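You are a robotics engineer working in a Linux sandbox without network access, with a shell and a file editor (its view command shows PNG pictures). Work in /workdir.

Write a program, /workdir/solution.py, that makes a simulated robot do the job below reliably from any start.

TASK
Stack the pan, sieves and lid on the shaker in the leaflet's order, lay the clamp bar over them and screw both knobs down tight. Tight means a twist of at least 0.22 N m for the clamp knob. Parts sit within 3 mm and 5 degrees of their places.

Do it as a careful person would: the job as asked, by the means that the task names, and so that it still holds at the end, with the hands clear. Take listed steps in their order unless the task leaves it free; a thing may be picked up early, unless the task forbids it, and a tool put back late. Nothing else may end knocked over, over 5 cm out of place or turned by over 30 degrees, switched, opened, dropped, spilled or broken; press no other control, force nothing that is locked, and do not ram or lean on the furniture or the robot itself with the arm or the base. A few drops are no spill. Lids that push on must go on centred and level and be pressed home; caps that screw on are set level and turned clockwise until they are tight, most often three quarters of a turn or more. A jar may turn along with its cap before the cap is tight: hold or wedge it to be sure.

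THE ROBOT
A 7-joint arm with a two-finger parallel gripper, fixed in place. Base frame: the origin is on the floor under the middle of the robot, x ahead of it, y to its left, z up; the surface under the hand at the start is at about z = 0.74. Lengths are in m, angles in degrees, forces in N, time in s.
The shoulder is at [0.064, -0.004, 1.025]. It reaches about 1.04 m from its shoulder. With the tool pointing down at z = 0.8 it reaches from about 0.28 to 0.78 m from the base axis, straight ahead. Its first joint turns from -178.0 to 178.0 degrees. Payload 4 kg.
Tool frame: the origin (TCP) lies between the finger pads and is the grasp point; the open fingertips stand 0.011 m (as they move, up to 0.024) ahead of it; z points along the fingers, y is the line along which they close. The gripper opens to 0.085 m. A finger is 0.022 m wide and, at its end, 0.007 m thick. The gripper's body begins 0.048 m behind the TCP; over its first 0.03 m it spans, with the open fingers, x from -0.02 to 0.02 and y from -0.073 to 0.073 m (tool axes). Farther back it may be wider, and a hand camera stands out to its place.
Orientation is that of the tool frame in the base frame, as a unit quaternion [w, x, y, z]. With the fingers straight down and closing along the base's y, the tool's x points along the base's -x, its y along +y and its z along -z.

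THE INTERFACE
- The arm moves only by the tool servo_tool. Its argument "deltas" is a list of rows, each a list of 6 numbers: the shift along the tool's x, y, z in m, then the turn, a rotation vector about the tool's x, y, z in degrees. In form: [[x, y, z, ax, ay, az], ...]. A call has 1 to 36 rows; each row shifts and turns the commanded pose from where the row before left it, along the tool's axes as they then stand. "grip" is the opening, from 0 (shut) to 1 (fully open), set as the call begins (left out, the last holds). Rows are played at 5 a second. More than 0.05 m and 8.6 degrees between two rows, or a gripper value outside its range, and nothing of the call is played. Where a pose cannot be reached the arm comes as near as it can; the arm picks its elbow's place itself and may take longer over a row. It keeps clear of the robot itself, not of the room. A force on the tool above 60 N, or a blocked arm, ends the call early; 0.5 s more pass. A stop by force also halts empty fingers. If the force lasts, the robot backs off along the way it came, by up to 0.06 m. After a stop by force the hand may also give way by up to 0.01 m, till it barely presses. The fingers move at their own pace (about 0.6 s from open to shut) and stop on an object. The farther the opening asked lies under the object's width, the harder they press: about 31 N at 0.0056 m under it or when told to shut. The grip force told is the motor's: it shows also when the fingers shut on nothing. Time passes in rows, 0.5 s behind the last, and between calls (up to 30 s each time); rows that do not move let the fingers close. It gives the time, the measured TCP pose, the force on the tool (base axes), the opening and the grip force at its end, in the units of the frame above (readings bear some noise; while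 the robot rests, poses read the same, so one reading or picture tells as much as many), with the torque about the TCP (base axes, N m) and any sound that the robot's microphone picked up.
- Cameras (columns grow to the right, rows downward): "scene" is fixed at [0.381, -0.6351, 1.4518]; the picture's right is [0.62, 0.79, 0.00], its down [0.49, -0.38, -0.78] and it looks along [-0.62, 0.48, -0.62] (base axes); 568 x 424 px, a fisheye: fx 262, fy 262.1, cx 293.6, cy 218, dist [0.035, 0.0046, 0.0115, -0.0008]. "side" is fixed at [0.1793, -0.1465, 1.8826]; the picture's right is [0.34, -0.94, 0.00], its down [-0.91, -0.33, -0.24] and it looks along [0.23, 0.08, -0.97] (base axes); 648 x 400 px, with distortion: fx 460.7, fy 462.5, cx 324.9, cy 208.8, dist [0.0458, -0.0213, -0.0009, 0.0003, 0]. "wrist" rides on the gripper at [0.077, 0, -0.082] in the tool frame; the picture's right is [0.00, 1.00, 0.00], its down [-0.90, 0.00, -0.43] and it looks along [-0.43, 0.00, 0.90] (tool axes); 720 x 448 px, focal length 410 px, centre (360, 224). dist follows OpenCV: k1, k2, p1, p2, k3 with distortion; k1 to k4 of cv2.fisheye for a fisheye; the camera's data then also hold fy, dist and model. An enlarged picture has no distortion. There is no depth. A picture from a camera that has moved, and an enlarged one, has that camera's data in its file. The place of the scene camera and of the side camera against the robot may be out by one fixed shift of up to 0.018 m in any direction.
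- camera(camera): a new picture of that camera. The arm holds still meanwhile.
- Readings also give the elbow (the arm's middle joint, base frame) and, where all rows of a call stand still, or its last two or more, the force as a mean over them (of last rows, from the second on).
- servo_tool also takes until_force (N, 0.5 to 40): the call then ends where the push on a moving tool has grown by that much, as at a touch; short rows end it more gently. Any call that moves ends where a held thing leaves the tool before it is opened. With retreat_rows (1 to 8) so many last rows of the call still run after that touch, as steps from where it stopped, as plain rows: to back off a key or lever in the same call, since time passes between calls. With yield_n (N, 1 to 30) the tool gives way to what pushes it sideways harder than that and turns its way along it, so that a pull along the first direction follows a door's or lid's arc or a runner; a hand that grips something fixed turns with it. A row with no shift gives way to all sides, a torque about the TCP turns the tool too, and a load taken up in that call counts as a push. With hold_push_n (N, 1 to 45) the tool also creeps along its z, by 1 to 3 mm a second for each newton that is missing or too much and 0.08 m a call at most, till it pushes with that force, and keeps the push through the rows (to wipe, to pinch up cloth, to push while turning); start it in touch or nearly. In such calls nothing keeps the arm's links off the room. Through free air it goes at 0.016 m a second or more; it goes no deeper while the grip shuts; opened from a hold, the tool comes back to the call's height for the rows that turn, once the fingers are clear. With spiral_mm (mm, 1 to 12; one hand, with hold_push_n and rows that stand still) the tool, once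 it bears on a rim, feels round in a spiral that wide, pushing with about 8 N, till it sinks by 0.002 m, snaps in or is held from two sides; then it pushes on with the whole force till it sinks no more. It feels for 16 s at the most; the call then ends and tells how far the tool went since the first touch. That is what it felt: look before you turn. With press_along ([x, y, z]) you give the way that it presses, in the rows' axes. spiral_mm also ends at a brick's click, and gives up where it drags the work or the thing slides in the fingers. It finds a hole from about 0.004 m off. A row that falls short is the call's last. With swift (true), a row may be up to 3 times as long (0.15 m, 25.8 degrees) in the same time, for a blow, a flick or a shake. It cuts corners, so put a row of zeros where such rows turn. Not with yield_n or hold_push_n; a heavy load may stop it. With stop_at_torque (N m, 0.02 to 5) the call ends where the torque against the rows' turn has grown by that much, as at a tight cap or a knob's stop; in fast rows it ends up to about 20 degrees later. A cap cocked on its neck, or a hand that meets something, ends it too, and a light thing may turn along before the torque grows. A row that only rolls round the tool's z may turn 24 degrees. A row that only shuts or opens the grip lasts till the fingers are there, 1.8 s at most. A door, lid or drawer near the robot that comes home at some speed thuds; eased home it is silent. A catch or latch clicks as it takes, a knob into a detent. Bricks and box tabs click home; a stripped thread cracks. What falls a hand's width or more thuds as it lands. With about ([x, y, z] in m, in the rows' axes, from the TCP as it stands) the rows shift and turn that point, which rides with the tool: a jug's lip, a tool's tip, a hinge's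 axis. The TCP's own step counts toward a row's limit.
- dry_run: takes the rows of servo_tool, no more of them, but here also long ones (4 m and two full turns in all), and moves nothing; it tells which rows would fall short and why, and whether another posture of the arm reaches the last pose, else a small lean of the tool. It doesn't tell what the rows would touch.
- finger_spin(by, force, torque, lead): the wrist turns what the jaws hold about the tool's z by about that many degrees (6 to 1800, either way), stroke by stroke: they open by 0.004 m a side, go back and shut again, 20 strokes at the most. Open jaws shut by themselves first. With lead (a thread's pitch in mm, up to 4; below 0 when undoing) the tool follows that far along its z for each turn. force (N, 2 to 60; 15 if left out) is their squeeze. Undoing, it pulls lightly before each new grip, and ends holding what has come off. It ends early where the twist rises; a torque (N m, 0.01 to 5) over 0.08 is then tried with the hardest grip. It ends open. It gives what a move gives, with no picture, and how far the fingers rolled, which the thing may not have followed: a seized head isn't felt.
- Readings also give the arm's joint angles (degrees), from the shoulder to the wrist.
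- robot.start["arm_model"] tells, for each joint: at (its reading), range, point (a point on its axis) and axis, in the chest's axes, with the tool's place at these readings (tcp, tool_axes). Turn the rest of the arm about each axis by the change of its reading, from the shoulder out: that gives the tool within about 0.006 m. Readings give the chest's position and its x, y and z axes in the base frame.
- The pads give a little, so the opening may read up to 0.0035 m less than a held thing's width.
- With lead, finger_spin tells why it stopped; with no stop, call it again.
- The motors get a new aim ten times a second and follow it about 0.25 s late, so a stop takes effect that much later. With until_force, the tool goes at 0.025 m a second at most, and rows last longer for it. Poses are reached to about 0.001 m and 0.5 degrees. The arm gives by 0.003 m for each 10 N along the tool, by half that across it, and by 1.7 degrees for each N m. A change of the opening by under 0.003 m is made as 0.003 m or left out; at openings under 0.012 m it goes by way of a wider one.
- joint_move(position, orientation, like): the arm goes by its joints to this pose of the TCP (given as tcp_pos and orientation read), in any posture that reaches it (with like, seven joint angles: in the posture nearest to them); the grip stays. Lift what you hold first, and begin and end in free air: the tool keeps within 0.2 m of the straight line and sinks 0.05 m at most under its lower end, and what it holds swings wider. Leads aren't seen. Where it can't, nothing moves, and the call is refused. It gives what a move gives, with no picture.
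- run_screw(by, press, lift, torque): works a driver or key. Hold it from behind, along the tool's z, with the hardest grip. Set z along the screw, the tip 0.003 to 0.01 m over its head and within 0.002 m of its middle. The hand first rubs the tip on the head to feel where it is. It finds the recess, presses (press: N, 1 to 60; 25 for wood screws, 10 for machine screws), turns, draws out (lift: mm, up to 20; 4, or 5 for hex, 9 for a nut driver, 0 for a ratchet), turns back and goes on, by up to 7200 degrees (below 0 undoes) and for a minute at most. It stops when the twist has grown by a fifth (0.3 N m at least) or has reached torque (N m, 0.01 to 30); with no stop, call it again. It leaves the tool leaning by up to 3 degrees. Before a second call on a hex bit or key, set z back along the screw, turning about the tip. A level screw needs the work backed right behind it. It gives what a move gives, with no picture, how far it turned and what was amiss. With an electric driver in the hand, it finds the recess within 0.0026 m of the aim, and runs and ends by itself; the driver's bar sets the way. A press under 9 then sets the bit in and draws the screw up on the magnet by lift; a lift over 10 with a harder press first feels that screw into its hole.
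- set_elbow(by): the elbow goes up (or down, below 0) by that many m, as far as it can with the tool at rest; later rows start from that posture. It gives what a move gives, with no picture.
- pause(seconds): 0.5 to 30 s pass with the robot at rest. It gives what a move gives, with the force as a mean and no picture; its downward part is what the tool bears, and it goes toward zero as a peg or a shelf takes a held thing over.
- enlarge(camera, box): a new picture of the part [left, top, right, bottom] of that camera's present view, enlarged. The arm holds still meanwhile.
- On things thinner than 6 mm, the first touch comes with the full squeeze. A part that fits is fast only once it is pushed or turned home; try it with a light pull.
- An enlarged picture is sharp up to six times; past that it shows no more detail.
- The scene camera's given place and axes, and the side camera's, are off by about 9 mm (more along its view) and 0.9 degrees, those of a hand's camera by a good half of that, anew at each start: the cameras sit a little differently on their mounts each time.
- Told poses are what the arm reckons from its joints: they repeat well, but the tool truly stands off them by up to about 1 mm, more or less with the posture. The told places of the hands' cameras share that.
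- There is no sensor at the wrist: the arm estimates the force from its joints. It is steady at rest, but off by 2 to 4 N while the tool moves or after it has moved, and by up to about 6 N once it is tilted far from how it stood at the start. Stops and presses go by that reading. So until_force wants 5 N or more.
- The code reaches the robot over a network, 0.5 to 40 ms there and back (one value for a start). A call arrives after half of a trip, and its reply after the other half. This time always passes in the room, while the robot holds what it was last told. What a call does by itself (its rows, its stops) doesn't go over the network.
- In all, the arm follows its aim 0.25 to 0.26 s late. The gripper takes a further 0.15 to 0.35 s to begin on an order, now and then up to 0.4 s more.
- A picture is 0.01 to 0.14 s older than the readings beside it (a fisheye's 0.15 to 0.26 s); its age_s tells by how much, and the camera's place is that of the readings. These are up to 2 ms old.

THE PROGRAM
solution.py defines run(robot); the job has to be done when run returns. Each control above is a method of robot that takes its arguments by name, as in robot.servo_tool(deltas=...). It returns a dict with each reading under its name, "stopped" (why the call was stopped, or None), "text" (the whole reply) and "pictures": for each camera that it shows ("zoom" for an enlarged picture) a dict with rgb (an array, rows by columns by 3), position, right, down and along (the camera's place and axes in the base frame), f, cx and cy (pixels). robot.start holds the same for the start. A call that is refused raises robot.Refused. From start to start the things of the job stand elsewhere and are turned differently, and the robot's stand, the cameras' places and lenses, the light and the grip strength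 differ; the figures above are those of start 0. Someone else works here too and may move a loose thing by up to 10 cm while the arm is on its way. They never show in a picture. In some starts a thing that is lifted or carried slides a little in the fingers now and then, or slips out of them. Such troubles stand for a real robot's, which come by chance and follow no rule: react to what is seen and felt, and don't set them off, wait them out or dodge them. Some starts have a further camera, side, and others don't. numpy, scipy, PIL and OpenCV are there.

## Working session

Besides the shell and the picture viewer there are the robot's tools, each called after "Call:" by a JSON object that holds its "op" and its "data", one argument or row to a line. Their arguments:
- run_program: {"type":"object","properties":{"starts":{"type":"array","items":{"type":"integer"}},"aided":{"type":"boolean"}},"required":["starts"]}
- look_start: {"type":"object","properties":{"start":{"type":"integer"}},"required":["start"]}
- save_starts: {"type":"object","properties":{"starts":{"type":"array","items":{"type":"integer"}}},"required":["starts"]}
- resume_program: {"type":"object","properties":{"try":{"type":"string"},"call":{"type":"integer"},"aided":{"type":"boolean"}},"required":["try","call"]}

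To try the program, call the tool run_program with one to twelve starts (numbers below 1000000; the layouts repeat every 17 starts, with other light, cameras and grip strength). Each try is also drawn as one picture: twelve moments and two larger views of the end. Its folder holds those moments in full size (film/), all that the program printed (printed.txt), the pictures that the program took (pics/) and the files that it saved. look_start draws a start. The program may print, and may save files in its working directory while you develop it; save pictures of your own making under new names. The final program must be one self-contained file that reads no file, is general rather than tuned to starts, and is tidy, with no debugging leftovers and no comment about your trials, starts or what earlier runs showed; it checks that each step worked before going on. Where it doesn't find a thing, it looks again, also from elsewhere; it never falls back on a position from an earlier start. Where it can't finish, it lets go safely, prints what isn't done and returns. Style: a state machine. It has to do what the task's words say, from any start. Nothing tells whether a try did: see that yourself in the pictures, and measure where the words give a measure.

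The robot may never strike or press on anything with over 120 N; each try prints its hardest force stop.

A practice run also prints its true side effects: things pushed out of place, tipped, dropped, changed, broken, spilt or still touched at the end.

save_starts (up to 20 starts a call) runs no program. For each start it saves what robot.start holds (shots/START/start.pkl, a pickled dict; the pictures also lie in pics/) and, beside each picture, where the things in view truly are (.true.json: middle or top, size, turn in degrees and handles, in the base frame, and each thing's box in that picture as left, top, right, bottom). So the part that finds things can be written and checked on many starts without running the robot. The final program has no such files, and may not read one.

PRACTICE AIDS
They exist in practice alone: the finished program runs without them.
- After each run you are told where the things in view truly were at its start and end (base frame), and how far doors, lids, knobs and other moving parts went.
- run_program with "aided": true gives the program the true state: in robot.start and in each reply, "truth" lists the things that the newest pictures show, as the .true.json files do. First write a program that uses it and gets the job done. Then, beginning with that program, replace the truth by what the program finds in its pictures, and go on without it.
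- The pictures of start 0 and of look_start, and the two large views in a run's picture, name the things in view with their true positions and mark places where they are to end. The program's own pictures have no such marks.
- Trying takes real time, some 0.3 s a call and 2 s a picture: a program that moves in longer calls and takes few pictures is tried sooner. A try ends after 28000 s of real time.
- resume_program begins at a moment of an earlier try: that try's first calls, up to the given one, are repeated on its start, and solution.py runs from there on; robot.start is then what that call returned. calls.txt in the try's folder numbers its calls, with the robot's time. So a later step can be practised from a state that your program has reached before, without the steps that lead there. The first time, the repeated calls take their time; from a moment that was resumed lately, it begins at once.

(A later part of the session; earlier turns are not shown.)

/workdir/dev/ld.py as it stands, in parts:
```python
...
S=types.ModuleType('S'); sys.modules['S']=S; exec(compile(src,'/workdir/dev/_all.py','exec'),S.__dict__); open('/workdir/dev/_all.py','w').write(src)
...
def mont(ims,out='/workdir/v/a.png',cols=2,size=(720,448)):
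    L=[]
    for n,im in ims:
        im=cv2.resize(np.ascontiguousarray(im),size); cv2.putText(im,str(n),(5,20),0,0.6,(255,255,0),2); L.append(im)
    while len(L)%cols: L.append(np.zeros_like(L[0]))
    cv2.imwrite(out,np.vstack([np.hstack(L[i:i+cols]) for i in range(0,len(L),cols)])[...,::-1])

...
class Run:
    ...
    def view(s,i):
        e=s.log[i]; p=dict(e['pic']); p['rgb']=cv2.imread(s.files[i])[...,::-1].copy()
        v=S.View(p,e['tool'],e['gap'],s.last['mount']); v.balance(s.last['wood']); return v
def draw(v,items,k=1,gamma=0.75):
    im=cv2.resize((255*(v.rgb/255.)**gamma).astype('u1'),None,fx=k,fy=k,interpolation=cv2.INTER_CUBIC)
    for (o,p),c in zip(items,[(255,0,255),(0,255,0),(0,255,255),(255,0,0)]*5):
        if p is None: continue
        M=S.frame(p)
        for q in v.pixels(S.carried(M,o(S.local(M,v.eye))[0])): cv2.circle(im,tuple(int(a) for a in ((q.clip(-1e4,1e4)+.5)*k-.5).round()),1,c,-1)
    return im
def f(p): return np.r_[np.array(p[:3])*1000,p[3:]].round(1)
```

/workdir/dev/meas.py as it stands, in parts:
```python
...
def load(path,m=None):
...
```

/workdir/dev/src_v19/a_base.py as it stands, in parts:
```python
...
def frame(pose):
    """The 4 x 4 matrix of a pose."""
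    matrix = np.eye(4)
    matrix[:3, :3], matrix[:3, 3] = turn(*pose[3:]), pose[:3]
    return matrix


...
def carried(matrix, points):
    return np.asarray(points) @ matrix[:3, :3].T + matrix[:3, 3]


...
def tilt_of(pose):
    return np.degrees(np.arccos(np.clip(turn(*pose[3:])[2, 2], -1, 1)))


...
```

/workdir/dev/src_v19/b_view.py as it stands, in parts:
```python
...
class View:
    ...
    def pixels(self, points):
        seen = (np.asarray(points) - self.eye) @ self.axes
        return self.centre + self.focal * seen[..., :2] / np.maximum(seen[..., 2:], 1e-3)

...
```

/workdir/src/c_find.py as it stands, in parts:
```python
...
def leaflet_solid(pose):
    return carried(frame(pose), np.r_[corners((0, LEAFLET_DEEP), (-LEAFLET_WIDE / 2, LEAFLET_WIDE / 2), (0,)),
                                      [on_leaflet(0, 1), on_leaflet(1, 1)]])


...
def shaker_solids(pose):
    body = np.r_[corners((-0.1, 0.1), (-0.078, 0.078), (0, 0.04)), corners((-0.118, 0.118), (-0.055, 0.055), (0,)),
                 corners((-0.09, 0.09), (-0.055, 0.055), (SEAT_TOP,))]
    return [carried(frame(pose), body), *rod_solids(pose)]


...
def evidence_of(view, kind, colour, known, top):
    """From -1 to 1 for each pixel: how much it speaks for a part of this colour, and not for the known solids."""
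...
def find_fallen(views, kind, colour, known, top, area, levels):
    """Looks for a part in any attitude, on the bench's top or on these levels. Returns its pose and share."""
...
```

View /workdir/runs/020_start115/film.png

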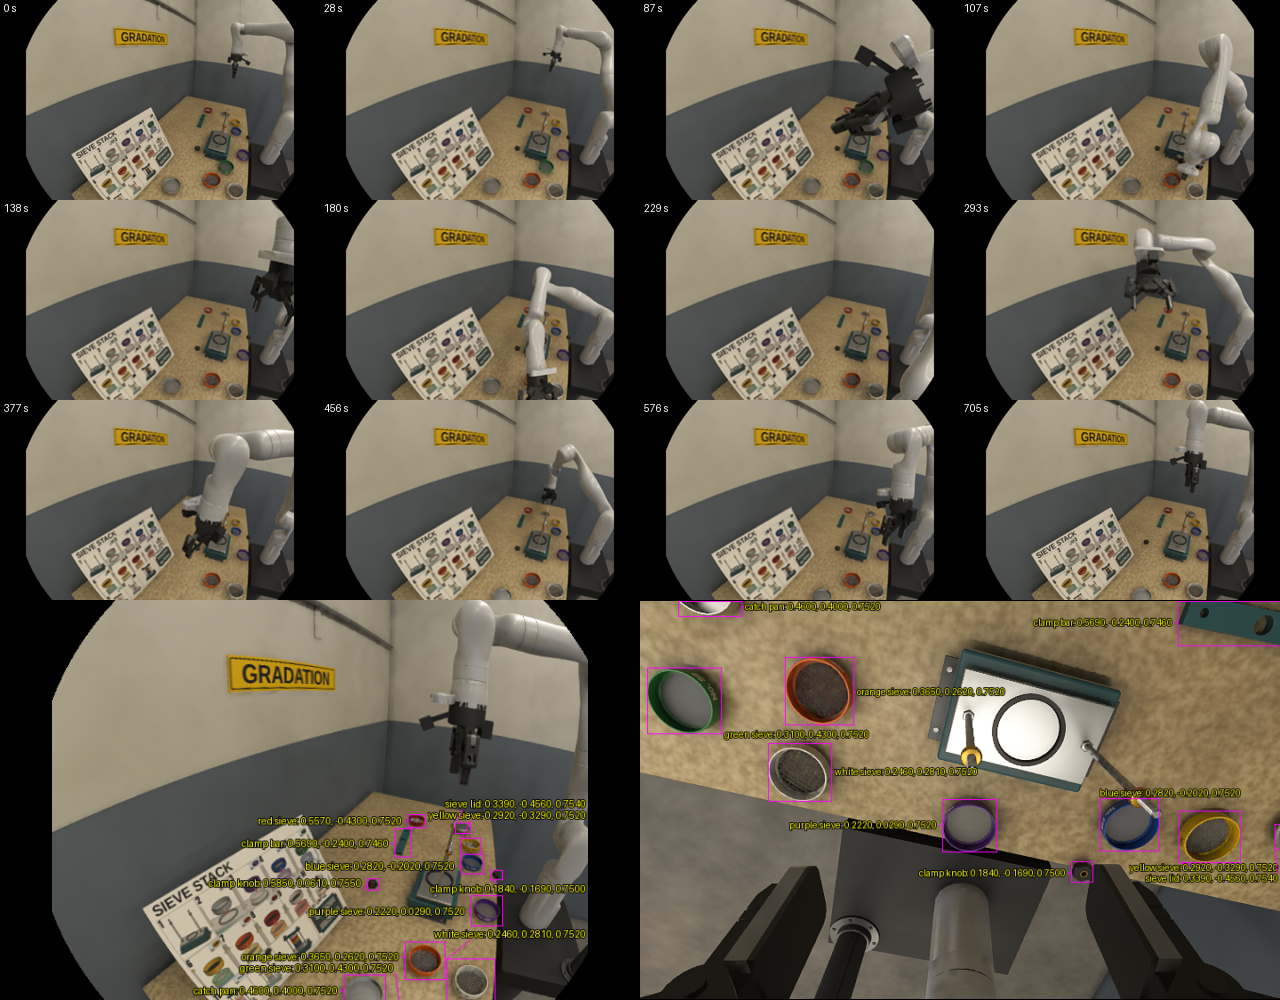

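```bash
cd /workdir; sed -n '/^LOCATE knob/,$p' runs/020_start110/out.txt | grep -v "seated" | cut -c1-190 | head -70; echo ------; sed -n '/^LOCATE lid/,$p' runs/020_start115/out.txt | grep -v "seated" | cut -c1-190 | head -90
```

```text
LOCATE knob
   #210 servo 4 {'grip': 0.5411764705882353} t668 [ 459.4 -530.   857.5  -60.2    0.1   -0.1] g46.1 [0.7 2.3 0.6] [-41  61  37  47 -32  80   7]  
   #211 servo 36  t676 [589.9 189.9 850.9  26.2   0.1  -0.2] g46.1 [0.  0.9 0. ] [ 31  45  21  78 -17  60  19]  
   #212 pic 44
  found white sieve[476.7 235.5   0. ]s0.81d0.20 orange sieve[593.  299.5   0. ]s0.75d0.13 knob[589.6 190.   27.3]s0.73d0.00
   #213 servo 4 {'grip': 0.5341176470588235} t680 [589.9 189.9 850.8  26.2   0.1  -0.2] g46.1 [-0.2  0.7  0. ] [ 31  45  21  78 -17  60  19]  
   #214 servo 19  t684 [602.8 240.4 838.   75.5 -31.8   0.5] g46.1 [0.1 1.2 0.8] [ 38  72  18  30   5 103  47]  
PICK knob
   #215 servo 5  t686 [597.4 219.1 804.   75.  -31.7  -0.1] g46.1 [0.5 1.6 1.2] [38 70 18 41  6 93 46]  
   #216 servo 10 {'until_force': 10} t688 [592.1 198.8 770.4  75.7 -32.2  -0.2] g46.1 [1.  1.7 0.9] [38 70 18 47  6 86 46]  
   #217 servo 4 {'grip': 0.0} t690 [592.2 198.9 770.7  75.7 -32.2  -0.2] g29.6 [1.2 1.4 1.7] [38 70 18 47  6 86 46]  
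   #218 servo 5  t692 [592.3 198.6 784.   75.2 -32.2  -0.1] g29.6 [0.6 1.3 1.1] [38 69 18 47  6 88 46]  
   #219 servo 7  t694 [602.5 240.4 837.7  75.2 -32.2  -0.1] g29.6 [-0.1  2.9 -0.3] [ 38  72  18  30   6 103  46]  
PUT_BACK knob
   #220 servo 24  t699 [699.8 179.7 829.1  89.7  55.2   0.3] g29.6 [ 2.  0. -2.] [-17  70 -26  58 -34  66 113]  
   #221 servo 3  t700 [700.6 180.8 805.9  89.7  55.2   0.3] g29.6 [-0.3  0.4  0.1] [-17  72 -26  57 -33  65 114]  
   #222 servo 19 {'until_force': 6} t704 [701.3 181.2 766.3  89.7  55.2   0.3] g29.6 [0.4 0.7 0.2] [-17  77 -26  56 -33  63 117]  stopped in row 17: the force on the tool changed by as much 
   #223 servo 4 {'grip': 0.5341176470588235} t706 [700.9 181.2 765.8  89.7  55.2   0.3] g45.6 [-0.3 -0.1 -0.1] [-17  77 -26  56 -33  63 117]  
   #224 servo 8  t708 [700.9 115.4 812.2  90.2  55.   -0.4] g45.6 [-0.7  0.9  0.6] [-22  73 -26  54 -31  71 116]  
SEARCH knob
   #225 servo 4 {'grip': 1.0} t710 [700.9 115.4 812.2  90.3  55.   -0.4] g85.2 [-0.7  1.1  0.5] [-22  73 -26  54 -31  71 116]  
   #226 servo 9  t713 [701.3 116.1 978.9  90.3  55.   -0.4] g85.2 [ 0.2  1.2 -0.2] [-22  60 -28  49 -31  82 103]  
   #227 servo 36  t721 [ 592.4   94.6 1024.   -49.4    2.8   -0.2] g85.2 [ 1.7  0.9 -0.4] [ 30  34  35  68 -16  82 -48]  
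   #228 servo 17  t725 [ 565.6   89.6 1034.9  -84.1   -9.7   -0.1] g85.2 [0.  0.7 1.3] [ 26  32  38  72 -28  86 -72]  
   #229 pic 45
   #230 servo 23  t730 [ 610.7  155.  1035.2   15.5  -10.     0.3] g85.2 [-0.3  1.   0.1] [ 21  48  19  36 -13 107   6]  
   #231 pic 46
   #232 servo 24  t735 [ 536.9  187.3 1035.2  115.7  -10.1    0. ] g85.2 [1.  0.9 1. ] [28 29  1 71 10 81 87]  
   #233 pic 47
  found white sieve[476.8 236.    0. ]s0.67d0.15 orange sieve[593.4 299.9   0. ]s0.62d0.28
  fallen (array([464.9, 230.8, 755.9]), 172) 0.57 truth [([0.482, -0.286, 0.75], 0), ([0.706, 0.201, 0.755], 90)]
   #234 servo 31  t765 [ 399.9  308.8 1159.9    6.6   13.9    0. ] g85.2 [-0.4  1.6  1. ] [ 57  12  12  74   6  84 -39]  
   #235 pic 48
   #236 servo 10  t768 [ 579.5  329.1 1169.9    5.6   34.1    0.4] g85.2 [1.  2.4 1.3] [ 53  21  18  68  12  63 -35]  
   #237 pic 49
   #238 servo 16  t771 [ 599.1    0.4 1171.8    6.    33.9   -0.3] g85.2 [0.7 0.9 2. ] [ 15   7  21  86 -10  54  14]  
   #239 pic 50
   #240 servo 16  t775 [ 560.8 -329.9 1169.4    6.    33.9   -0.3] g85.2 [1.7 2.2 1. ] [-30  24  29  65 -41  77  64]  
   #241 pic 51
   #242 servo 9  t778 [ 399.8 -350.5 1159.4    6.    14.4    0.1] g85.2 [-0.3  2.3 -0.1] [-32  20  35  66 -25  92  69]  
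   #243 pic 52
   #244 servo 18  t782 [ 418.4  -19.8 1160.7    6.    14.     0.2] g85.2 [0.2 0.7 1. ] [ 8 -4 12 91 -2 79 11]  
   #245 pic 53
  found lid[ 459.4 -530.4    0. ]s0.77d0.00 knob[ 480.9 -286.2   -4. ]s0.75d0.00 white sieve[476.7 236.1   0. ]s0.73d0.04 bar[ 646.3 -191.2   91. ]s0.71d0.00 blue sieve[ 671.9 -387.8    0. ]
  fallen (array([463.3, 224. , 789.8]), 165) 0.53 truth [([0.482, -0.286, 0.75], 0), ([0.706, 0.201, 0.755], 90)]
  cpu 56
  !! the knob is not found
  cpu 183
FINISH knob
   #246 joint 0  t814 [ 419.8  -20.  1160.9   -3.4    0.3    0.1] g85.2 [ 0.5  2.1 -0.1] [-3  6  1 79  0 95  0]  
------
LOCATE lid
   #150 servo 4 {'grip': 0.44705882352941173} t439 [435.4 433.9 855.4  59.9  -9.6  -0.3] g38.0 [-0.9 -0.2  0.5] [ 58  53  19  61 -13  78  19]  
   #151 servo 6  t441 [435.3 434.  950.6  59.9  -9.6  -0.3] g38.0 [-1.2 -0.6  0.6] [ 58  49  19  51 -11  91  17]  
   #152 servo 36  t448 [ 415.2 -427.6  952.3  -49.8   -0.4   -0.2] g38.0 [0.  0.6 1.7] [-28  43  46  71 -30  78  21]  
   #153 servo 7  t450 [ 386.4 -448.7  951.9  -54.    -0.1   -0.3] g38.0 [0.6 1.3 1.1] [-31  43  46  72 -30  78  21]  
   #154 servo 6  t452 [ 389.7 -448.8  858.6  -53.5    0.2    0.2] g38.0 [0.4 1.1 1.9] [-31  48  44  80 -35  66  26]  
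   #155 pic 27
  found lid[ 388.9 -449.1    0. ]s0.87d0.00 yellow sieve[ 291.9 -327.8    0. ]s0.83d0.08
   #156 servo 4 {'grip': 1.0} t456 [ 389.7 -448.9  858.7  -53.5    0.2    0.2] g85.3 [0.4 1.1 1.9] [-31  48  44  80 -35  66  26]  
   #157 servo 25  t462 [ 360.6 -497.5  830.4 -120.3  -39.7    0. ] g85.3 [1.3 0.6 2.2] [-64  73  35  37 -58 109 -36]  
   #158 servo 3  t463 [ 361.6 -497.4  820.  -119.7  -40.3    0.3] g85.3 [-0.4  0.6  2. ] [-64  74  35  36 -58 109 -36]  
PICK lid
   #159 servo 5  t464 [ 372.8 -475.2  789.5 -119.9  -39.8   -0.1] g85.3 [-0.1  0.4  3. ] [-60  74  37  45 -59 104 -31]  
   #160 servo 11 {'until_force': 10} t467 [ 387.4 -452.9  757.5 -120.4  -40.1   -0.4] g85.3 [ 0.8 -0.4  4.1] [-57  74  36  51 -59  99 -29]  
   #161 servo 4 {'grip': 0.0} t469 [ 387.4 -453.1  757.7 -120.4  -40.1   -0.4] g79.6 [ 1.2 -0.4  3.6] [-57  74  36  51 -59  99 -29]  
   #162 servo 6  t470 [ 386.2 -452.6  774.1 -119.8  -40.2    0.5] g79.6 [0.5 1.2 1.3] [-57  72  36  52 -59 100 -29]  
   #163 servo 7  t472 [ 361.2 -498.   819.5 -120.1  -39.7   -0.2] g79.6 [0.6 0.9 0.5] [-64  74  36  37 -58 109 -36]  
PUT_BACK lid
   #164 servo 22  t478 [ 316.6 -489.3  819.5 -119.8   54.7   -0.2] g79.6 [-1.6  1.2  0.1] [  6  81  77 104 -43  30 -51]  
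   #165 servo 3  t479 [ 316.1 -489.5  829.9 -120.    55.2    0.1] g79.6 [-2.4  0.  -1.2] [  6  81  78 104 -42  30 -51]  
   #166 servo 3  t480 [ 316.5 -490.5  825.5 -120.4   54.8    0.5] g79.6 [-1.8  0.4  0.4] [  6  81  78 104 -43  30 -51]  
   #167 servo 19 {'until_force': 6} t484 [ 316.4 -490.1  782.9 -120.1   55.2    0.1] g79.6 [-1.   0.7  2.9] [  5  85  74 103 -45  28 -54]  stopped in row 17: the force on the tool changed by
   #168 servo 4 {'grip': 1.0} t485 [ 316.4 -490.   782.8 -120.1   55.1    0.2] g85.3 [-1.4  0.6  2.5] [  5  85  74 103 -45  28 -54]  
   #169 servo 8  t488 [ 349.3 -433.7  828.7 -120.1   55.2    0.1] g85.3 [-0.1 -0.2 -0.5] [ 14  83  80 104 -40  37 -58]  
   #170 servo 3  t489 [ 349.5 -433.5  829.7 -120.1   55.1    0.2] g85.3 [-0.5  0.8  0.3] [ 14  82  80 104 -40  37 -58]  
   #171 servo 15  t492 [ 350.2 -434.9 1150.  -120.1   55.1    0.2] g85.3 [-1.4 -0.4 -1.8] [ 15  57 104  84 -19  64 -46]  
   #172 servo 3  t493 [ 349.8 -434.1 1149.9 -120.1   55.1    0.2] g85.3 [-1.6  0.3 -1.4] [ 16  57 104  84 -19  64 -46]  
   #173 joint 0  t499 [ 259.9 -299.7 1150.2  -56.4   -0.    -0.2] g85.3 [-0.4  0.4  0.3] [-54   6   2  81   0  93   0]  
SEARCH lid
   #174 servo 4 {'grip': 1.0} t500 [ 259.8 -299.6 1149.8  -56.5   -0.    -0.2] g85.3 [-0.2  0.3  0.6] [-54   6   2  81   0  93   0]  
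   #175 servo 27  t506 [ 251.5 -476.8 1035.3 -162.2  -10.    -0.2] g85.3 [-0.3  0.4  4.3] [-62  30  21  71 -20  83 -79]  
   #176 pic 28
   #177 servo 23  t511 [ 324.9 -506.7 1036.5  -62.4   -9.6    0.2] g85.3 [-0.4  1.6  1. ] [-62  48   4  36  -3 106   1]  
   #178 pic 29
   #179 servo 24  t517 [ 342.4 -428.7 1035.5   37.4  -10.2    0.2] g85.3 [-0.8 -0.6  1.5] [-60  30 -17  70  19  83  80]  
   #180 pic 30
  found yellow sieve[ 292.5 -328.     0. ]s0.83d0.03 pan[ 337.9 -455.5    0. ]s0.46d0.09
  fallen (array([ 341.1, -453.1,  766.7]), 13) 0.48 truth [([0.339, -0.456, 0.754], 180)]
   #181 servo 36  t530 [ 397.7  310.5 1161.8    6.3   13.9    0. ] g85.3 [-0.3 -0.3  1.6] [ 28  14 -28  72  17  86 -49]  
   #182 servo 2  t531 [ 397.8  310.3 1161.6    6.3   13.9    0. ] g85.3 [-0.3 -0.3  1.7] [ 28  14 -28  72  17  86 -49]  
   #183 pic 31
   #184 servo 10  t534 [ 580.2  328.6 1170.6    5.7   33.9    0.3] g85.3 [-0.6 -0.5  2.3] [ 27  23 -24  66  34  68 -48]  
   #185 pic 32
   #186 servo 16  t538 [ 599.9    0.  1171.     5.8   34.2    0.1] g85.3 [1.3 2.  1.8] [-21   8 -21  85  -1  53   7]  
   #187 pic 33
   #188 servo 16  t542 [ 560.  -329.7 1170.8    6.    34.4   -0.1] g85.3 [0.3 0.4 2.2] [-57  24 -17  64 -19  70  51]  
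   #189 pic 34
   #190 servo 9  t544 [ 400.  -350.3 1161.2    6.2   14.    -0.1] g85.3 [1.  0.8 1.8] [-62  19 -14  64  -7  89  56]  
   #191 pic 35
   #192 servo 18  t548 [ 420.8  -20.3 1158.5    5.8   13.9   -0.1] g85.3 [-0.5  0.2  1.6] [-35  -3 -27  90  -5  79  14]  
   #193 pic 36
  found knob[ 184.7 -168.5    4.7]s0.83d0.00 knob[502.1  84.3  18.6]s0.83d0.00 bar[ 569.6 -239.8   94. ]s0.83d0.00 white sieve[245.2 281.    0. ]s0.82d0.13 yellow sieve[ 292.3 -328.     0. ]
  fallen (array([246. , 281.4, 767.2]), 2) 0.79 truth [([0.339, -0.456, 0.754], 180)]
   #194 servo 18  t576 [ 282.7  245.4 1035.4  -43.5   -9.9   -0.2] g85.3 [0.6 0.2 1.9] [ -4   9 -48 103  -3  72 -87]  
   #195 pic 37
   #196 servo 24  t581 [ 276.1  324.5 1036.1   56.7   -9.9    0.4] g85.3 [-0.6 -1.7  0.9] [ 17  33 -66  84  26  91 -27]  
   #197 pic 38
   #198 servo 23  t586 [ 198.6  302.8 1035.4  156.4  -10.4   -0.1] g85.3 [1.4 0.6 2.5] [ 16  38 -99 102  44  94  36]  
   #199 pic 39
  found white sieve[245.4 280.7   0. ]s0.81d0.03 orange sieve[364.9 262.4   0. ]s0.78d0.29 green sieve[309.8 430.5   0. ]s0.76d0.28 pan[460.3 400.7   0. ]s0.64d0.04
  fallen (array([245.1, 281. , 766.6]), 2) 0.71 truth [([0.339, -0.456, 0.754], 180)]
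  cpu 43
   #200 servo 3  t602 [ 198.6  302.8 1035.4  156.4  -10.4   -0.1] g85.3 [1.4 0.7 2.4] [ 16  38 -99 102  44  94  36]  
   #201 servo 7  t604 [ 198.8  302.7 1150.4  156.4  -10.4   -0.1] g85.3 [-0.1 -0.8 -0.2] [ 13  27 -97  84  35 105  52]  
   #202 servo 3  t605 [ 198.7  302.4 1149.3  156.4  -10.4   -0.1] g85.3 [ 0.5 -0.3  0.6] [ 13  27 -97  84  35 105  51]  
   #203 joint 0  t610 [ 240.1  311.4 1150.5   60.3    0.1    0.1] g85.3 [-0.9  0.5  1.3] [55  6 -5 81  0 93  0]  
LOCATE knob
   #204 servo 4 {'grip': 0.5411764705882353} t612 [ 240.   311.5 1150.5   60.3    0.1   -0.1] g46.3 [-0.8  0.6  1.3] [55  6 -5 81  0 93  0]  
   #205 servo 22  t617 [500.   82.9 850.2  18.5  -0.2  -0.3] g46.3 [-1.2  1.6  0.6] [ 20  32  14 103 -10  46  17]  
   #206 pic 40
  found knob[501.7  84.2  24.7]s0.78d0.00
   #207 servo 4 {'grip': 0.5341176470588235} t620 [500.1  83.  850.3  18.5  -0.2  -0.3] g46.3 [-1.1  1.7  0.6] [ 20  32  14 103 -10  46  17]  
   #208 servo 17  t624 [563.9  71.7 829.7 -11.3 -40.3   0.3] g46.3 [-0.8  0.7  3. ] [  6  72  16  36 -22 114  -9]  
PICK knob
   #209 servo 5  t626 [538.6  76.7 799.6 -11.3 -39.7   0.2] g46.3 [-0.4  0.   1.8] [  9  69  18  48 -22 104  -6]  
   #210 servo 11 {'until_force': 10} t629 [512.1  82.3 768.6 -11.2 -39.8  -0. ] g46.3 [-1.   0.6  1.8] [ 11  68  17  57 -22  97  -4]  
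   #211 servo 4 {'grip': 0.0} t630 [512.1  82.3 768.5 -11.2 -39.8  -0. ] g34.1 [-1.   0.5  1.8] [ 11  68  17  57 -22  97  -4]  
   #212 servo 6  t632 [512.2  82.2 783.6 -11.2 -39.8  -0. ] g34.1 [-2.1  0.6  1.2] [ 11  67  17  57 -22  98  -4]  
   #213 servo 7  t634 [563.7  72.  830.  -11.2 -40.4   0. ] g34.1 [-2.2  1.2  0.4] [  7  72  17  35 -22 114  -9]  
PUT_BACK knob
   #214 servo 33  t642 [576.2  77.4 830.3 -60.   54.8   0.1] g34.1 [-1.1  1.3  1. ] [ 75  75  71  99 -18  38 -79]  
   #215 servo 3  t643 [575.4  77.2 807.4 -60.   55.3   0. ] g34.1 [-0.7  0.7  1.9] [ 75  78  69  99 -20  37 -81]  
   #216 servo 19 {'until_force': 6} t647 [575.7  77.8 763.8 -60.   54.7  -0. ] g34.1 [-1.7 -0.2  1.7] [ 74  82  66  98 -22  35 -83]  stopped in row 17: the force on the tool changed by as mu
   #217 servo 4 {'grip': 0.5341176470588235} t648 [575.7  77.8 763.8 -60.   54.7  -0. ] g45.2 [-1.7 -0.2  2. ] [ 74  82  66  98 -22  35 -83]  
   #218 servo 8  t651 [543.5 134.3 810.  -60.   54.7  -0. ] g45.2 [-0.6 -1.   2.4] [ 82  78  70  96 -19  45 -85]  
   #219 servo 3  t652 [543.7 134.1 830.  -60.   54.8   0.1] g45.2 [-1.5  1.9  0.7] [ 82  76  71  97 -18  46 -84]  
   #220 servo 15  t655 [ 542.9  134.6 1150.   -60.    54.7   -0. ] g45.2 [-0.1  0.4 -0.1] [ 84  50  89  77  -1  75 -68]  
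   #221 servo 3  t656 [ 543.6  134.6 1150.1  -60.    54.7   -0. ] g45.2 [-0.8  0.5  0.4] [ 84  50  89  76  -1  75 -68]  
   #222 joint 0  t662 [ 406.4   96.6 1150.5   15.4    0.3   -0.2] g45.2 [ 0.7 -0.4  1.5] [17  6  1 81  0 93  0]  
SEARCH knob
```

```bash
cd /workdir/dev; sed -n '/^SEARCH knob/,$p' ../runs/020_start115/out.txt | grep -v seated | cut -c1-200 | head -14; cat > t40.py <<'EOF'
from ld import *
ims=[]
for name,pics,c in (('020_start115',(28,29,30),(0.339,-0.456,0.76)),('020_start110',(45,46,47),(0.706,0.201,0.755)),('020_start115',(41,42,43),(0.585,0.061,0.755))):
    r=Run(name)
    for i in pics:
        v=r.view(i); u,w=v.pixels(np.array(c)).astype(int); im=draw(v,[])
        im=cv2.copyMakeBorder(im,80,80,80,80,cv2.BORDER_CONSTANT); u=np.clip(u,0,719); w=np.clip(w,0,447)
        ims.append((f'{name[-3:]}:{i} {u},{w}',im[w:w+160,u:u+160]))
mont(ims,cols=3,size=(400,400))
EOF
python3 t40.py
```

```text
SEARCH knob
   #223 servo 4 {'grip': 1.0} t664 [ 406.7   96.5 1150.1   15.5   -0.1    0.1] g85.3 [-1.2 -0.1  2. ] [17  6  2 81  0 93  0]  
   #224 servo 27  t670 [ 573.2   26.7 1036.4  -90.9   -9.9    0.1] g85.3 [-1.5 -0.5  2.3] [  9  29  21  71 -20  83 -78]  
   #225 pic 41
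   #226 servo 23  t675 [ 625.6   86.4 1035.2    8.3   -9.9    0.3] g85.3 [-1.7  0.1  1.5] [  9  48   2  36  -2 106   0]  
   #227 pic 42
   #228 servo 24  t680 [ 557.5  128.2 1035.4  108.9  -10.5    0.1] g85.3 [-0.3 -1.3  1.1] [ 11  30 -17  70  19  82  80]  
   #229 pic 43
  found orange sieve[365.  262.8   0. ]s0.73d0.50
  fallen (array([353.6, 271. , 748.2]), 7) 0.6 truth [([0.184, -0.169, 0.75], 0), ([0.585, 0.061, 0.755], 90)]
  cpu 15
  cpu 124
FINISH knob
   #230 servo 3  t697 [ 557.5  128.2 1035.3  108.9  -10.5    0.1] g85.3 [-0.2 -1.2  1. ] [ 11  30 -17  70  19  82  80]  
```

View /workdir/v/a.png

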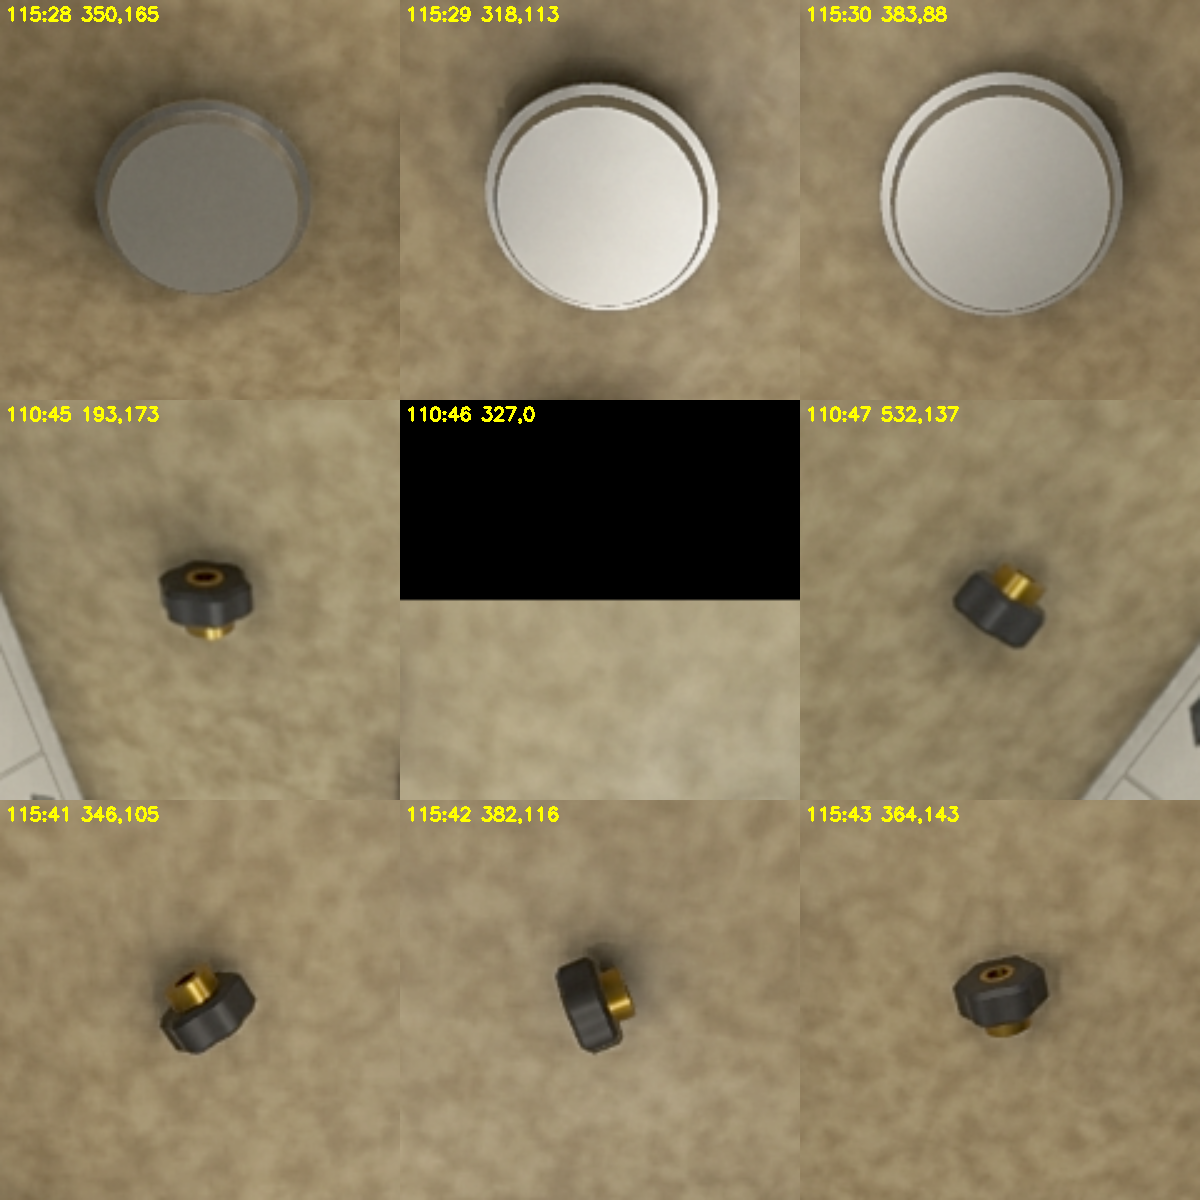

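```bash
cd /workdir/dev; cat t36.py; cat > t41.py <<'EOF'
from ld import *
import sys
def setup(name,pics,pname):
    r=Run(name); e=r.log[pics[-1]]; V=[r.view(i) for i in pics]
    snaps=pickle.load(open(r.dir+'/snaps.pkl','rb')); top=pickle.loads(snaps[max(snaps)])[1]['top']
    K=lambda n:S.KNOB if n=='knob' else S.LID if n=='lid' else S.BAR if n=='bar' else S.PAN if n=='pan' else S.SIEVE
    return r,e,V,top,K
CASES=(('020_start115',(28,29,30),'lid',(0.339,-0.456,0.754)),('020_start110',(45,46,47),'knob',(0.706,0.201,0.755)),('020_start115',(41,42,43),'knob',(0.585,0.061,0.755)))
if __name__=='__main__':
  ims=[]
  for name,pics,pname,c in CASES:
    r,e,V,top,K=setup(name,pics,pname); c=np.array(c); kind=K(pname)
    me=min((p for p in e['parts'] if p[0]==pname),key=lambda p:np.linalg.norm(p[1][:2]-c[:2]))
    known=[*S.shaker_solids(e['shaker']),S.leaflet_solid(e['leaflet'])]+[S.carried(S.frame(p[1]),K(p[0]).solid) for p in e['parts'] if p is not me and p[1] is not None]
    fs,fn=S.fill_silhouettes,S.fit_near
    def fs2(v,ev,k,b,bench):
        p,cv=fs(v,ev,k,b,bench); print(' blob',b,len(v),'->',f(p),round(S.tilt_of(p)),round(cv,2)); return p,cv
    def fn2(v,k,p):
        q,s=fn(v,k,p)
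        if np.linalg.norm(q[:2]-c[:2])<0.04: print('    fit',f(p),'->',f(q),round(S.tilt_of(q)),round(s,2))
        return q,s
    S.fill_silhouettes,S.fit_near=fs2,fn2
    p,s=S.find_fallen(V,kind,S.GREY,known,top,me[1][:2]+np.array([[-0.22],[0.22]]),[e['bench']+S.PLATE])
    S.fill_silhouettes,S.fit_near=fs,fn
    print(name,pname,f(p),s,'truth',c)
EOF
python3 t41.py
```

```text
# fallen finder on STRAY/SEARCH triples
import sys; sys.path.insert(0,'/workdir/dev')
from ld import *
KIND=lambda n: S.KNOB if n=='knob' else S.BAR if n=='bar' else S.LID if n=='lid' else S.PAN if n=='pan' else S.SIEVE
COL=lambda n: S.TEAL if n=='bar' else S.SIEVES.get(n.split()[0],S.GREY)
ims=[]
for d in sum((sorted(glob.glob(f'/workdir/runs/{a}')) for a in sys.argv[1:]),[]):
    R=Run(d.split('/')[-1]); b=R.last['bench']; i=0; TOP=S.find_top([R.view(k) for k in range(10)],b)
    while i+2<len(R.log):
        E=R.log[i:i+3]
        if not all(e['state'] in('STRAY','SEARCH') and e['part']==E[0]['part'] for e in E) or E[0]['tool'][2,3]>1.14: i+=1; continue
        e=E[0]; nm=e['part']; vs=[R.view(k) for k in range(i,i+3)]; i+=3
        c0=vs[1].tool[:3,3]; k=min((k for k,q in enumerate(e['parts']) if q[0]==nm and not q[3] and q[1] is not None),key=lambda k:np.linalg.norm(e['parts'][k][1][:2]-c0[:2]),default=None)
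        if k is None: continue
        p=e['parts'][k][1]; T=[t for x in E for t in x['truth'] or [] if nm in t['name']]; t=min(T,key=lambda t:np.linalg.norm(t['centre'][:2]-p[:2]),default=None)
        known=[*S.shaker_solids(e['shaker']),S.leaflet_solid(e['leaflet'])]+[S.carried(S.frame(q[1]),KIND(q[0]).solid) for m,q in enumerate(e['parts']) if m!=k and q[1] is not None]
        if t and t['centre'][2]<0.7: continue
        top=min(e['parts'][k][2][2],b+S.COLLAR_TOP+S.BAR_HIGH); t0=time.time(); kind=KIND(nm)
        pose,share=S.find_fallen(vs,kind,COL(nm),known,TOP,p[:2]+np.array([[-.22],[.22]]),sorted({b+S.PLATE,top}))
        mid=None if pose is None else S.carried(S.frame(pose),kind.solid[:,2].max()/2*S.UP)
        print(d[-7:],i-3,nm,t and (t['centre'],t['tilt']),'->',pose is not None and ((mid*1000).round(),round(S.tilt_of(pose))),round(share,2),f'{time.time()-t0:.0f}s')
        if t and t['centre'][2]>0.7:
            v=vs[1]; x,y=(2*v.pixels(np.array(t['centre']))).astype(int).clip(0,[1440,896]); h={'knob':70,'bar':260}.get(nm,140); P=np.pad(draw(v,[(kind.outline,pose)],2),((300,300),(300,300),(0,0)))
            ims.append((f'{d[-3:]} {i-3}',P[y+300-h:y+300+h,x+300-h:x+300+h]))
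mont(ims,cols=6,size=(260,260))
 blob [ 0.3378 -0.452   0.7551] 3 -> [ 338.4 -455.6  749.4    1.6   -0.5   -0. ] 1 1.2
    fit [ 338.4 -455.6  749.4    1.6   -0.5   -0. ] -> [ 339.9 -455.8  747.4    1.6    2.2    0.1] 2 0.54
    fit [ 339.9 -455.8  747.4    1.6    2.2    0.1] -> [ 339.9 -455.8  747.4    1.6    2.2    0.1] 2 0.54
    fit [ 338.7 -455.6  777.4    1.6   -0.5  180. ] -> [ 338.9 -455.8  767.8    1.6   -0.  -179.8] 180 0.87
    fit [ 338.9 -455.8  767.8    1.6   -0.  -179.8] -> [ 338.9 -455.8  767.7    1.6   -0.1 -179.8] 180 0.87
    fit [ 338.5 -455.6  740.1    1.6   -0.     0. ] -> [ 339.9 -455.8  747.3    1.6    2.2    0.2] 2 0.53
    fit [ 339.9 -455.8  747.3    1.6    2.2    0.2] -> [ 339.9 -455.8  747.4    1.6    2.2    0.1] 2 0.54
    fit [ 338.5 -455.6  768.1    1.6   -0.   180. ] -> [ 338.9 -455.8  767.7    1.6   -0.1 -179.8] 180 0.88
    fit [ 338.9 -455.8  767.7    1.6   -0.1 -179.8] -> [ 338.9 -455.8  767.7    1.6   -0.1 -179.8] 180 0.88
020_start115 lid [ 338.9 -455.8  767.7    1.6   -0.1 -179.8] 0.8766272649963536 truth [ 0.339 -0.456  0.754]
 blob [0.705  0.2006 0.7543] 2 -> [697.8 194.1 749.3 126.9 -12.1  61.7] 62 0.22
    fit [697.8 194.1 749.3 126.9 -12.1  61.7] -> [701.8 196.6 746.1 122.7 -16.8  60. ] 61 0.46
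    fit [701.8 196.6 746.1 122.7 -16.8  60. ] -> [701.9 197.1 745.7 121.2 -18.1  59.5] 61 0.45
    fit [697.8 194.1 749.3 136.3   5.6  62.2] -> [699.7 197.4 747.4 137.3   7.7  61.8] 62 0.45
    fit [699.7 197.4 747.4 137.3   7.7  61.8] -> [699.7 197.6 747.3 137.6   9.5  61.9] 62 0.45
    fit [697.8 194.1 749.3 146.3  23.1  59.7] -> [696.9 195.2 748.7 151.   22.4  55.2] 58 0.43
    fit [696.9 195.2 748.7 151.   22.4  55.2] -> [697.1 197.1 751.2 153.5  21.   47.2] 51 0.49
    fit [ 711.7  207.2  759.2  126.9  -12.1 -118.3] -> [ 707.   203.8  758.1  126.4   -9.  -120.1] 120 0.47
    fit [ 707.   203.8  758.1  126.4   -9.  -120.1] -> [ 707.1  203.7  758.   127.    -7.6 -120.1] 120 0.46
    fit [ 711.7  207.2  759.2  116.2  -29.5 -122.2] -> [ 706.7  207.   755.1  112.7  -31.1 -123.3] 118 0.44
    fit [ 706.7  207.   755.1  112.7  -31.1 -123.3] -> [ 706.7  206.7  755.2  111.6  -33.2 -123.5] 118 0.44
    fit [ 711.7  207.2  759.2  101.1  -45.6 -131.5] -> [ 707.   205.4  756.3  101.7  -41.8 -130. ] 119 0.48
    fit [ 707.   205.4  756.3  101.7  -41.8 -130. ] -> [ 706.9  205.5  756.3  101.8  -41.4 -130. ] 119 0.45
    fit [707.8 203.4 739.3 126.9  -0.    0. ] -> [705.2 197.2 741.2 135.1   0.3  -0.8] 1 0.43
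    fit [705.2 197.2 741.2 135.1   0.3  -0.8] -> [704.6 196.7 741.7 137.4   0.5   0.9] 1 0.44
    fit [707.8 203.4 739.3 146.9  -0.    0. ] -> [706.1 201.7 740.7 147.2   1.3   1.7] 2 0.41
    fit [706.1 201.7 740.7 147.2   1.3   1.7] -> [706.8 203.4 738.3 149.9   2.3   2.4] 3 0.38
    fit [707.8 203.4 739.3 166.9  -0.    0. ] -> [705.7 199.7 736.1 160.8   2.2  -2. ] 3 0.41
    fit [705.7 199.7 736.1 160.8   2.2  -2. ] -> [705.2 199.9 736.2 160.9   3.6  -0.9] 4 0.41
    fit [707.8 203.4 760.8 126.9  -0.  180. ] -> [ 709.5  201.   759.1  128.6    2.3 -178.2] 177 0.44
    fit [ 709.5  201.   759.1  128.6    2.3 -178.2] -> [ 709.8  200.9  759.   130.4    3.3 -177.1] 176 0.43
    fit [707.8 203.4 760.8 106.9  -0.  180. ] -> [706.8 201.4 763.8 112.6  -2.7 178.8] 177 0.42
    fit [706.8 201.4 763.8 112.6  -2.7 178.8] -> [706.6 201.5 763.9 112.6  -3.5 178.6] 176 0.43
    fit [707.8 203.4 760.8  86.9   0.  180. ] -> [705.  201.9 763.6  83.7  -0.8 177.2] 177 0.46
    fit [705.  201.9 763.6  83.7  -0.8 177.2] -> [705.  201.9 763.7  84.   -1.1 176.7] 176 0.46
 blob [0.493  0.2486 0.7543] 2 -> [ 472.3  221.4  786.1   79.4    8.5 -175.4] 170 0.35
 blob [0.485  0.2186 0.7543] 2 -> [ 478.4  216.5  780.1 -147.    18.1  133.7] 131 0.35
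 blob [0.485  0.2246 0.8103] 2 -> [480.8 224.7 772.4 133.   17.2  -4.7] 18 0.35
 blob [ 0.539  -0.0354  0.8103] 2 -> [540.7 -48.2 806.  152.4  44.9 137.8] 122 0.17
 blob [ 0.513  -0.0154  0.8103] 2 -> [ 499.   -20.6  809.4  -81.3   -8.1 -128.3] 128 0.17
020_start110 knob [ 465.7  225.4  768.9  166.8    1.7 -175.1] 0.5481676687491283 truth [0.706 0.201 0.755]
 blob [0.5849 0.0629 0.7551] 3 -> [595.5  67.5 755.5 109.8  50.2 -80.9] 84 0.21
    fit [595.5  67.5 755.5 109.8  50.2 -80.9] -> [601.7  70.9 752.3 115.6  45.3 -83.6] 86 0.5
    fit [601.7  70.9 752.3 115.6  45.3 -83.6] -> [601.   66.3 750.9 116.2  43.6 -83.5] 85 0.5
    fit [595.5  67.5 755.5 113.4  30.4 -83.2] -> [600.3  65.2 753.8 115.5  28.8 -80.8] 82 0.44
    fit [600.3  65.2 753.8 115.5  28.8 -80.8] -> [598.8  63.9 759.4 118.2  29.1 -79.2] 81 0.46
    fit [595.5  67.5 755.5 115.8  10.5 -84.1] -> [590.3  68.7 755.2 117.6  13.2 -80.8] 81 0.47
    fit [590.3  68.7 755.2 117.6  13.2 -80.8] -> [587.   68.2 754.7 117.8  21.9 -78.6] 79 0.45
    fit [576.4  57.8 757.7 109.8  50.2  99.1] -> [579.8  57.9 754.8 102.7  52.  107.2] 101 0.45
    fit [579.8  57.9 754.8 102.7  52.  107.2] -> [580.7  57.2 755.7 103.4  51.  106.7] 100 0.43
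    fit [576.4  57.8 757.7 100.8  69.7 107.1] -> [576.8  57.  757.8  92.7  78.2 112.6] 95 0.42
    fit [576.8  57.  757.8  92.7  78.2 112.6] -> [577.6  54.  757.2  89.9  77.2 113.5] 95 0.43
    fit [ 576.4   57.8  757.7   21.4   84.1 -174.6] -> [576.7  57.4 758.5  35.8  84.9 172.2] 95 0.42
    fit [576.7  57.4 758.5  35.8  84.9 172.2] -> [581.3  57.6 756.   91.8  88.4 113.2] 91 0.45
    fit [581.8  60.6 740.1 109.8  -0.    0. ] -> [582.1  62.9 740.7 110.2  -1.2  -2.3] 3 0.41
    fit [582.1  62.9 740.7 110.2  -1.2  -2.3] -> [584.7  66.7 744.  103.5  -1.1  -3.1] 3 0.41
    fit [581.8  60.6 740.1 129.8  -0.    0. ] -> [587.   60.1 738.9 135.2  -1.1   0.7] 1 0.42
    fit [587.   60.1 738.9 135.2  -1.1   0.7] -> [587.   60.6 737.9 135.2   0.3   0.4] 1 0.4
    fit [581.8  60.6 740.1 149.8  -0.    0. ] -> [582.8  65.6 739.2 146.1   1.   -2.6] 3 0.43
    fit [582.8  65.6 739.2 146.1   1.   -2.6] -> [583.3  66.1 739.  145.5   0.8  -4.7] 5 0.43
    fit [581.8  60.6 761.6 109.8  -0.  180. ] -> [ 582.4   63.3  760.8  107.6    1.7 -176.4] 176 0.42
    fit [ 582.4   63.3  760.8  107.6    1.7 -176.4] -> [ 586.8   63.6  759.8  106.2    0.9 -176. ] 176 0.45
    fit [ 581.8   60.6  761.6   89.8   -0.  -180. ] -> [584.6  62.6 761.7  92.3  -2.3 177.5] 177 0.42
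    fit [584.6  62.6 761.7  92.3  -2.3 177.5] -> [584.3  62.5 761.8  92.9  -2.3 176.8] 176 0.43
    fit [581.8  60.6 761.6  69.8  -0.  180. ] -> [ 583.8   62.9  761.6   68.8    4.1 -179.2] 176 0.46
    fit [ 583.8   62.9  761.6   68.8    4.1 -179.2] -> [ 583.7   62.7  760.9   68.4    5.8 -178.5] 174 0.47
 blob [0.3669 0.2649 0.7551] 2 -> [ 357.   268.2  761.7  -60.4    0.  -179.8] 180 0.21
 blob [0.6449 0.1929 0.7551] 3 -> [ 646.6  204.4  758.3 -176.2   55.6  -96.1] 93 0.18
020_start115 knob [354.3 269.9 737.5 -13.9   5.1  -4.8] 0.6029173065508913 truth [0.585 0.061 0.755]
```

```bash
cd /workdir/dev; cat > t42.py <<'EOF'
from t41 import *
ims=[]
for name,pics,pname,c in CASES[1:]:
    r,e,V,top,K=setup(name,pics,pname); c=np.array(c); kind=K(pname)
    known=[*S.shaker_solids(e['shaker']),S.leaflet_solid(e['leaflet'])]
    for v in V:
        ev=S.evidence_of(v,kind,S.GREY,known,top); u,w=v.pixels(c).astype(int)
        if w<40: continue
        sl=np.s_[w-40:w+40,u-40:u+40]
        ims.append(('rgb',draw(v,[])[sl])); ims.append(('ev',np.dstack([(127*(1+ev[sl])).astype('u1')]*3))); ims.append(('bench',np.dstack([(255*v.bench[sl]).astype('u1')]*3)))
        print(v.hue[w,u],v.light[w,u],e['wood'])
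mont(ims,cols=6,size=(240,240))
EOF
python3 t42.py
```

```text
[ 0.005  -0.0099] -1.2778955 [ 0.1212 -0.3338]
[0.011 0.002] -0.88462305 [ 0.1212 -0.3338]
[ 0.1571 -0.5809] -0.18030214 [ 0.1662 -0.3715]
[ 0.065  -0.1627] -1.3734229 [ 0.1662 -0.3715]
[-0.0117  0.0338] -0.88672304 [ 0.1662 -0.3715]
```

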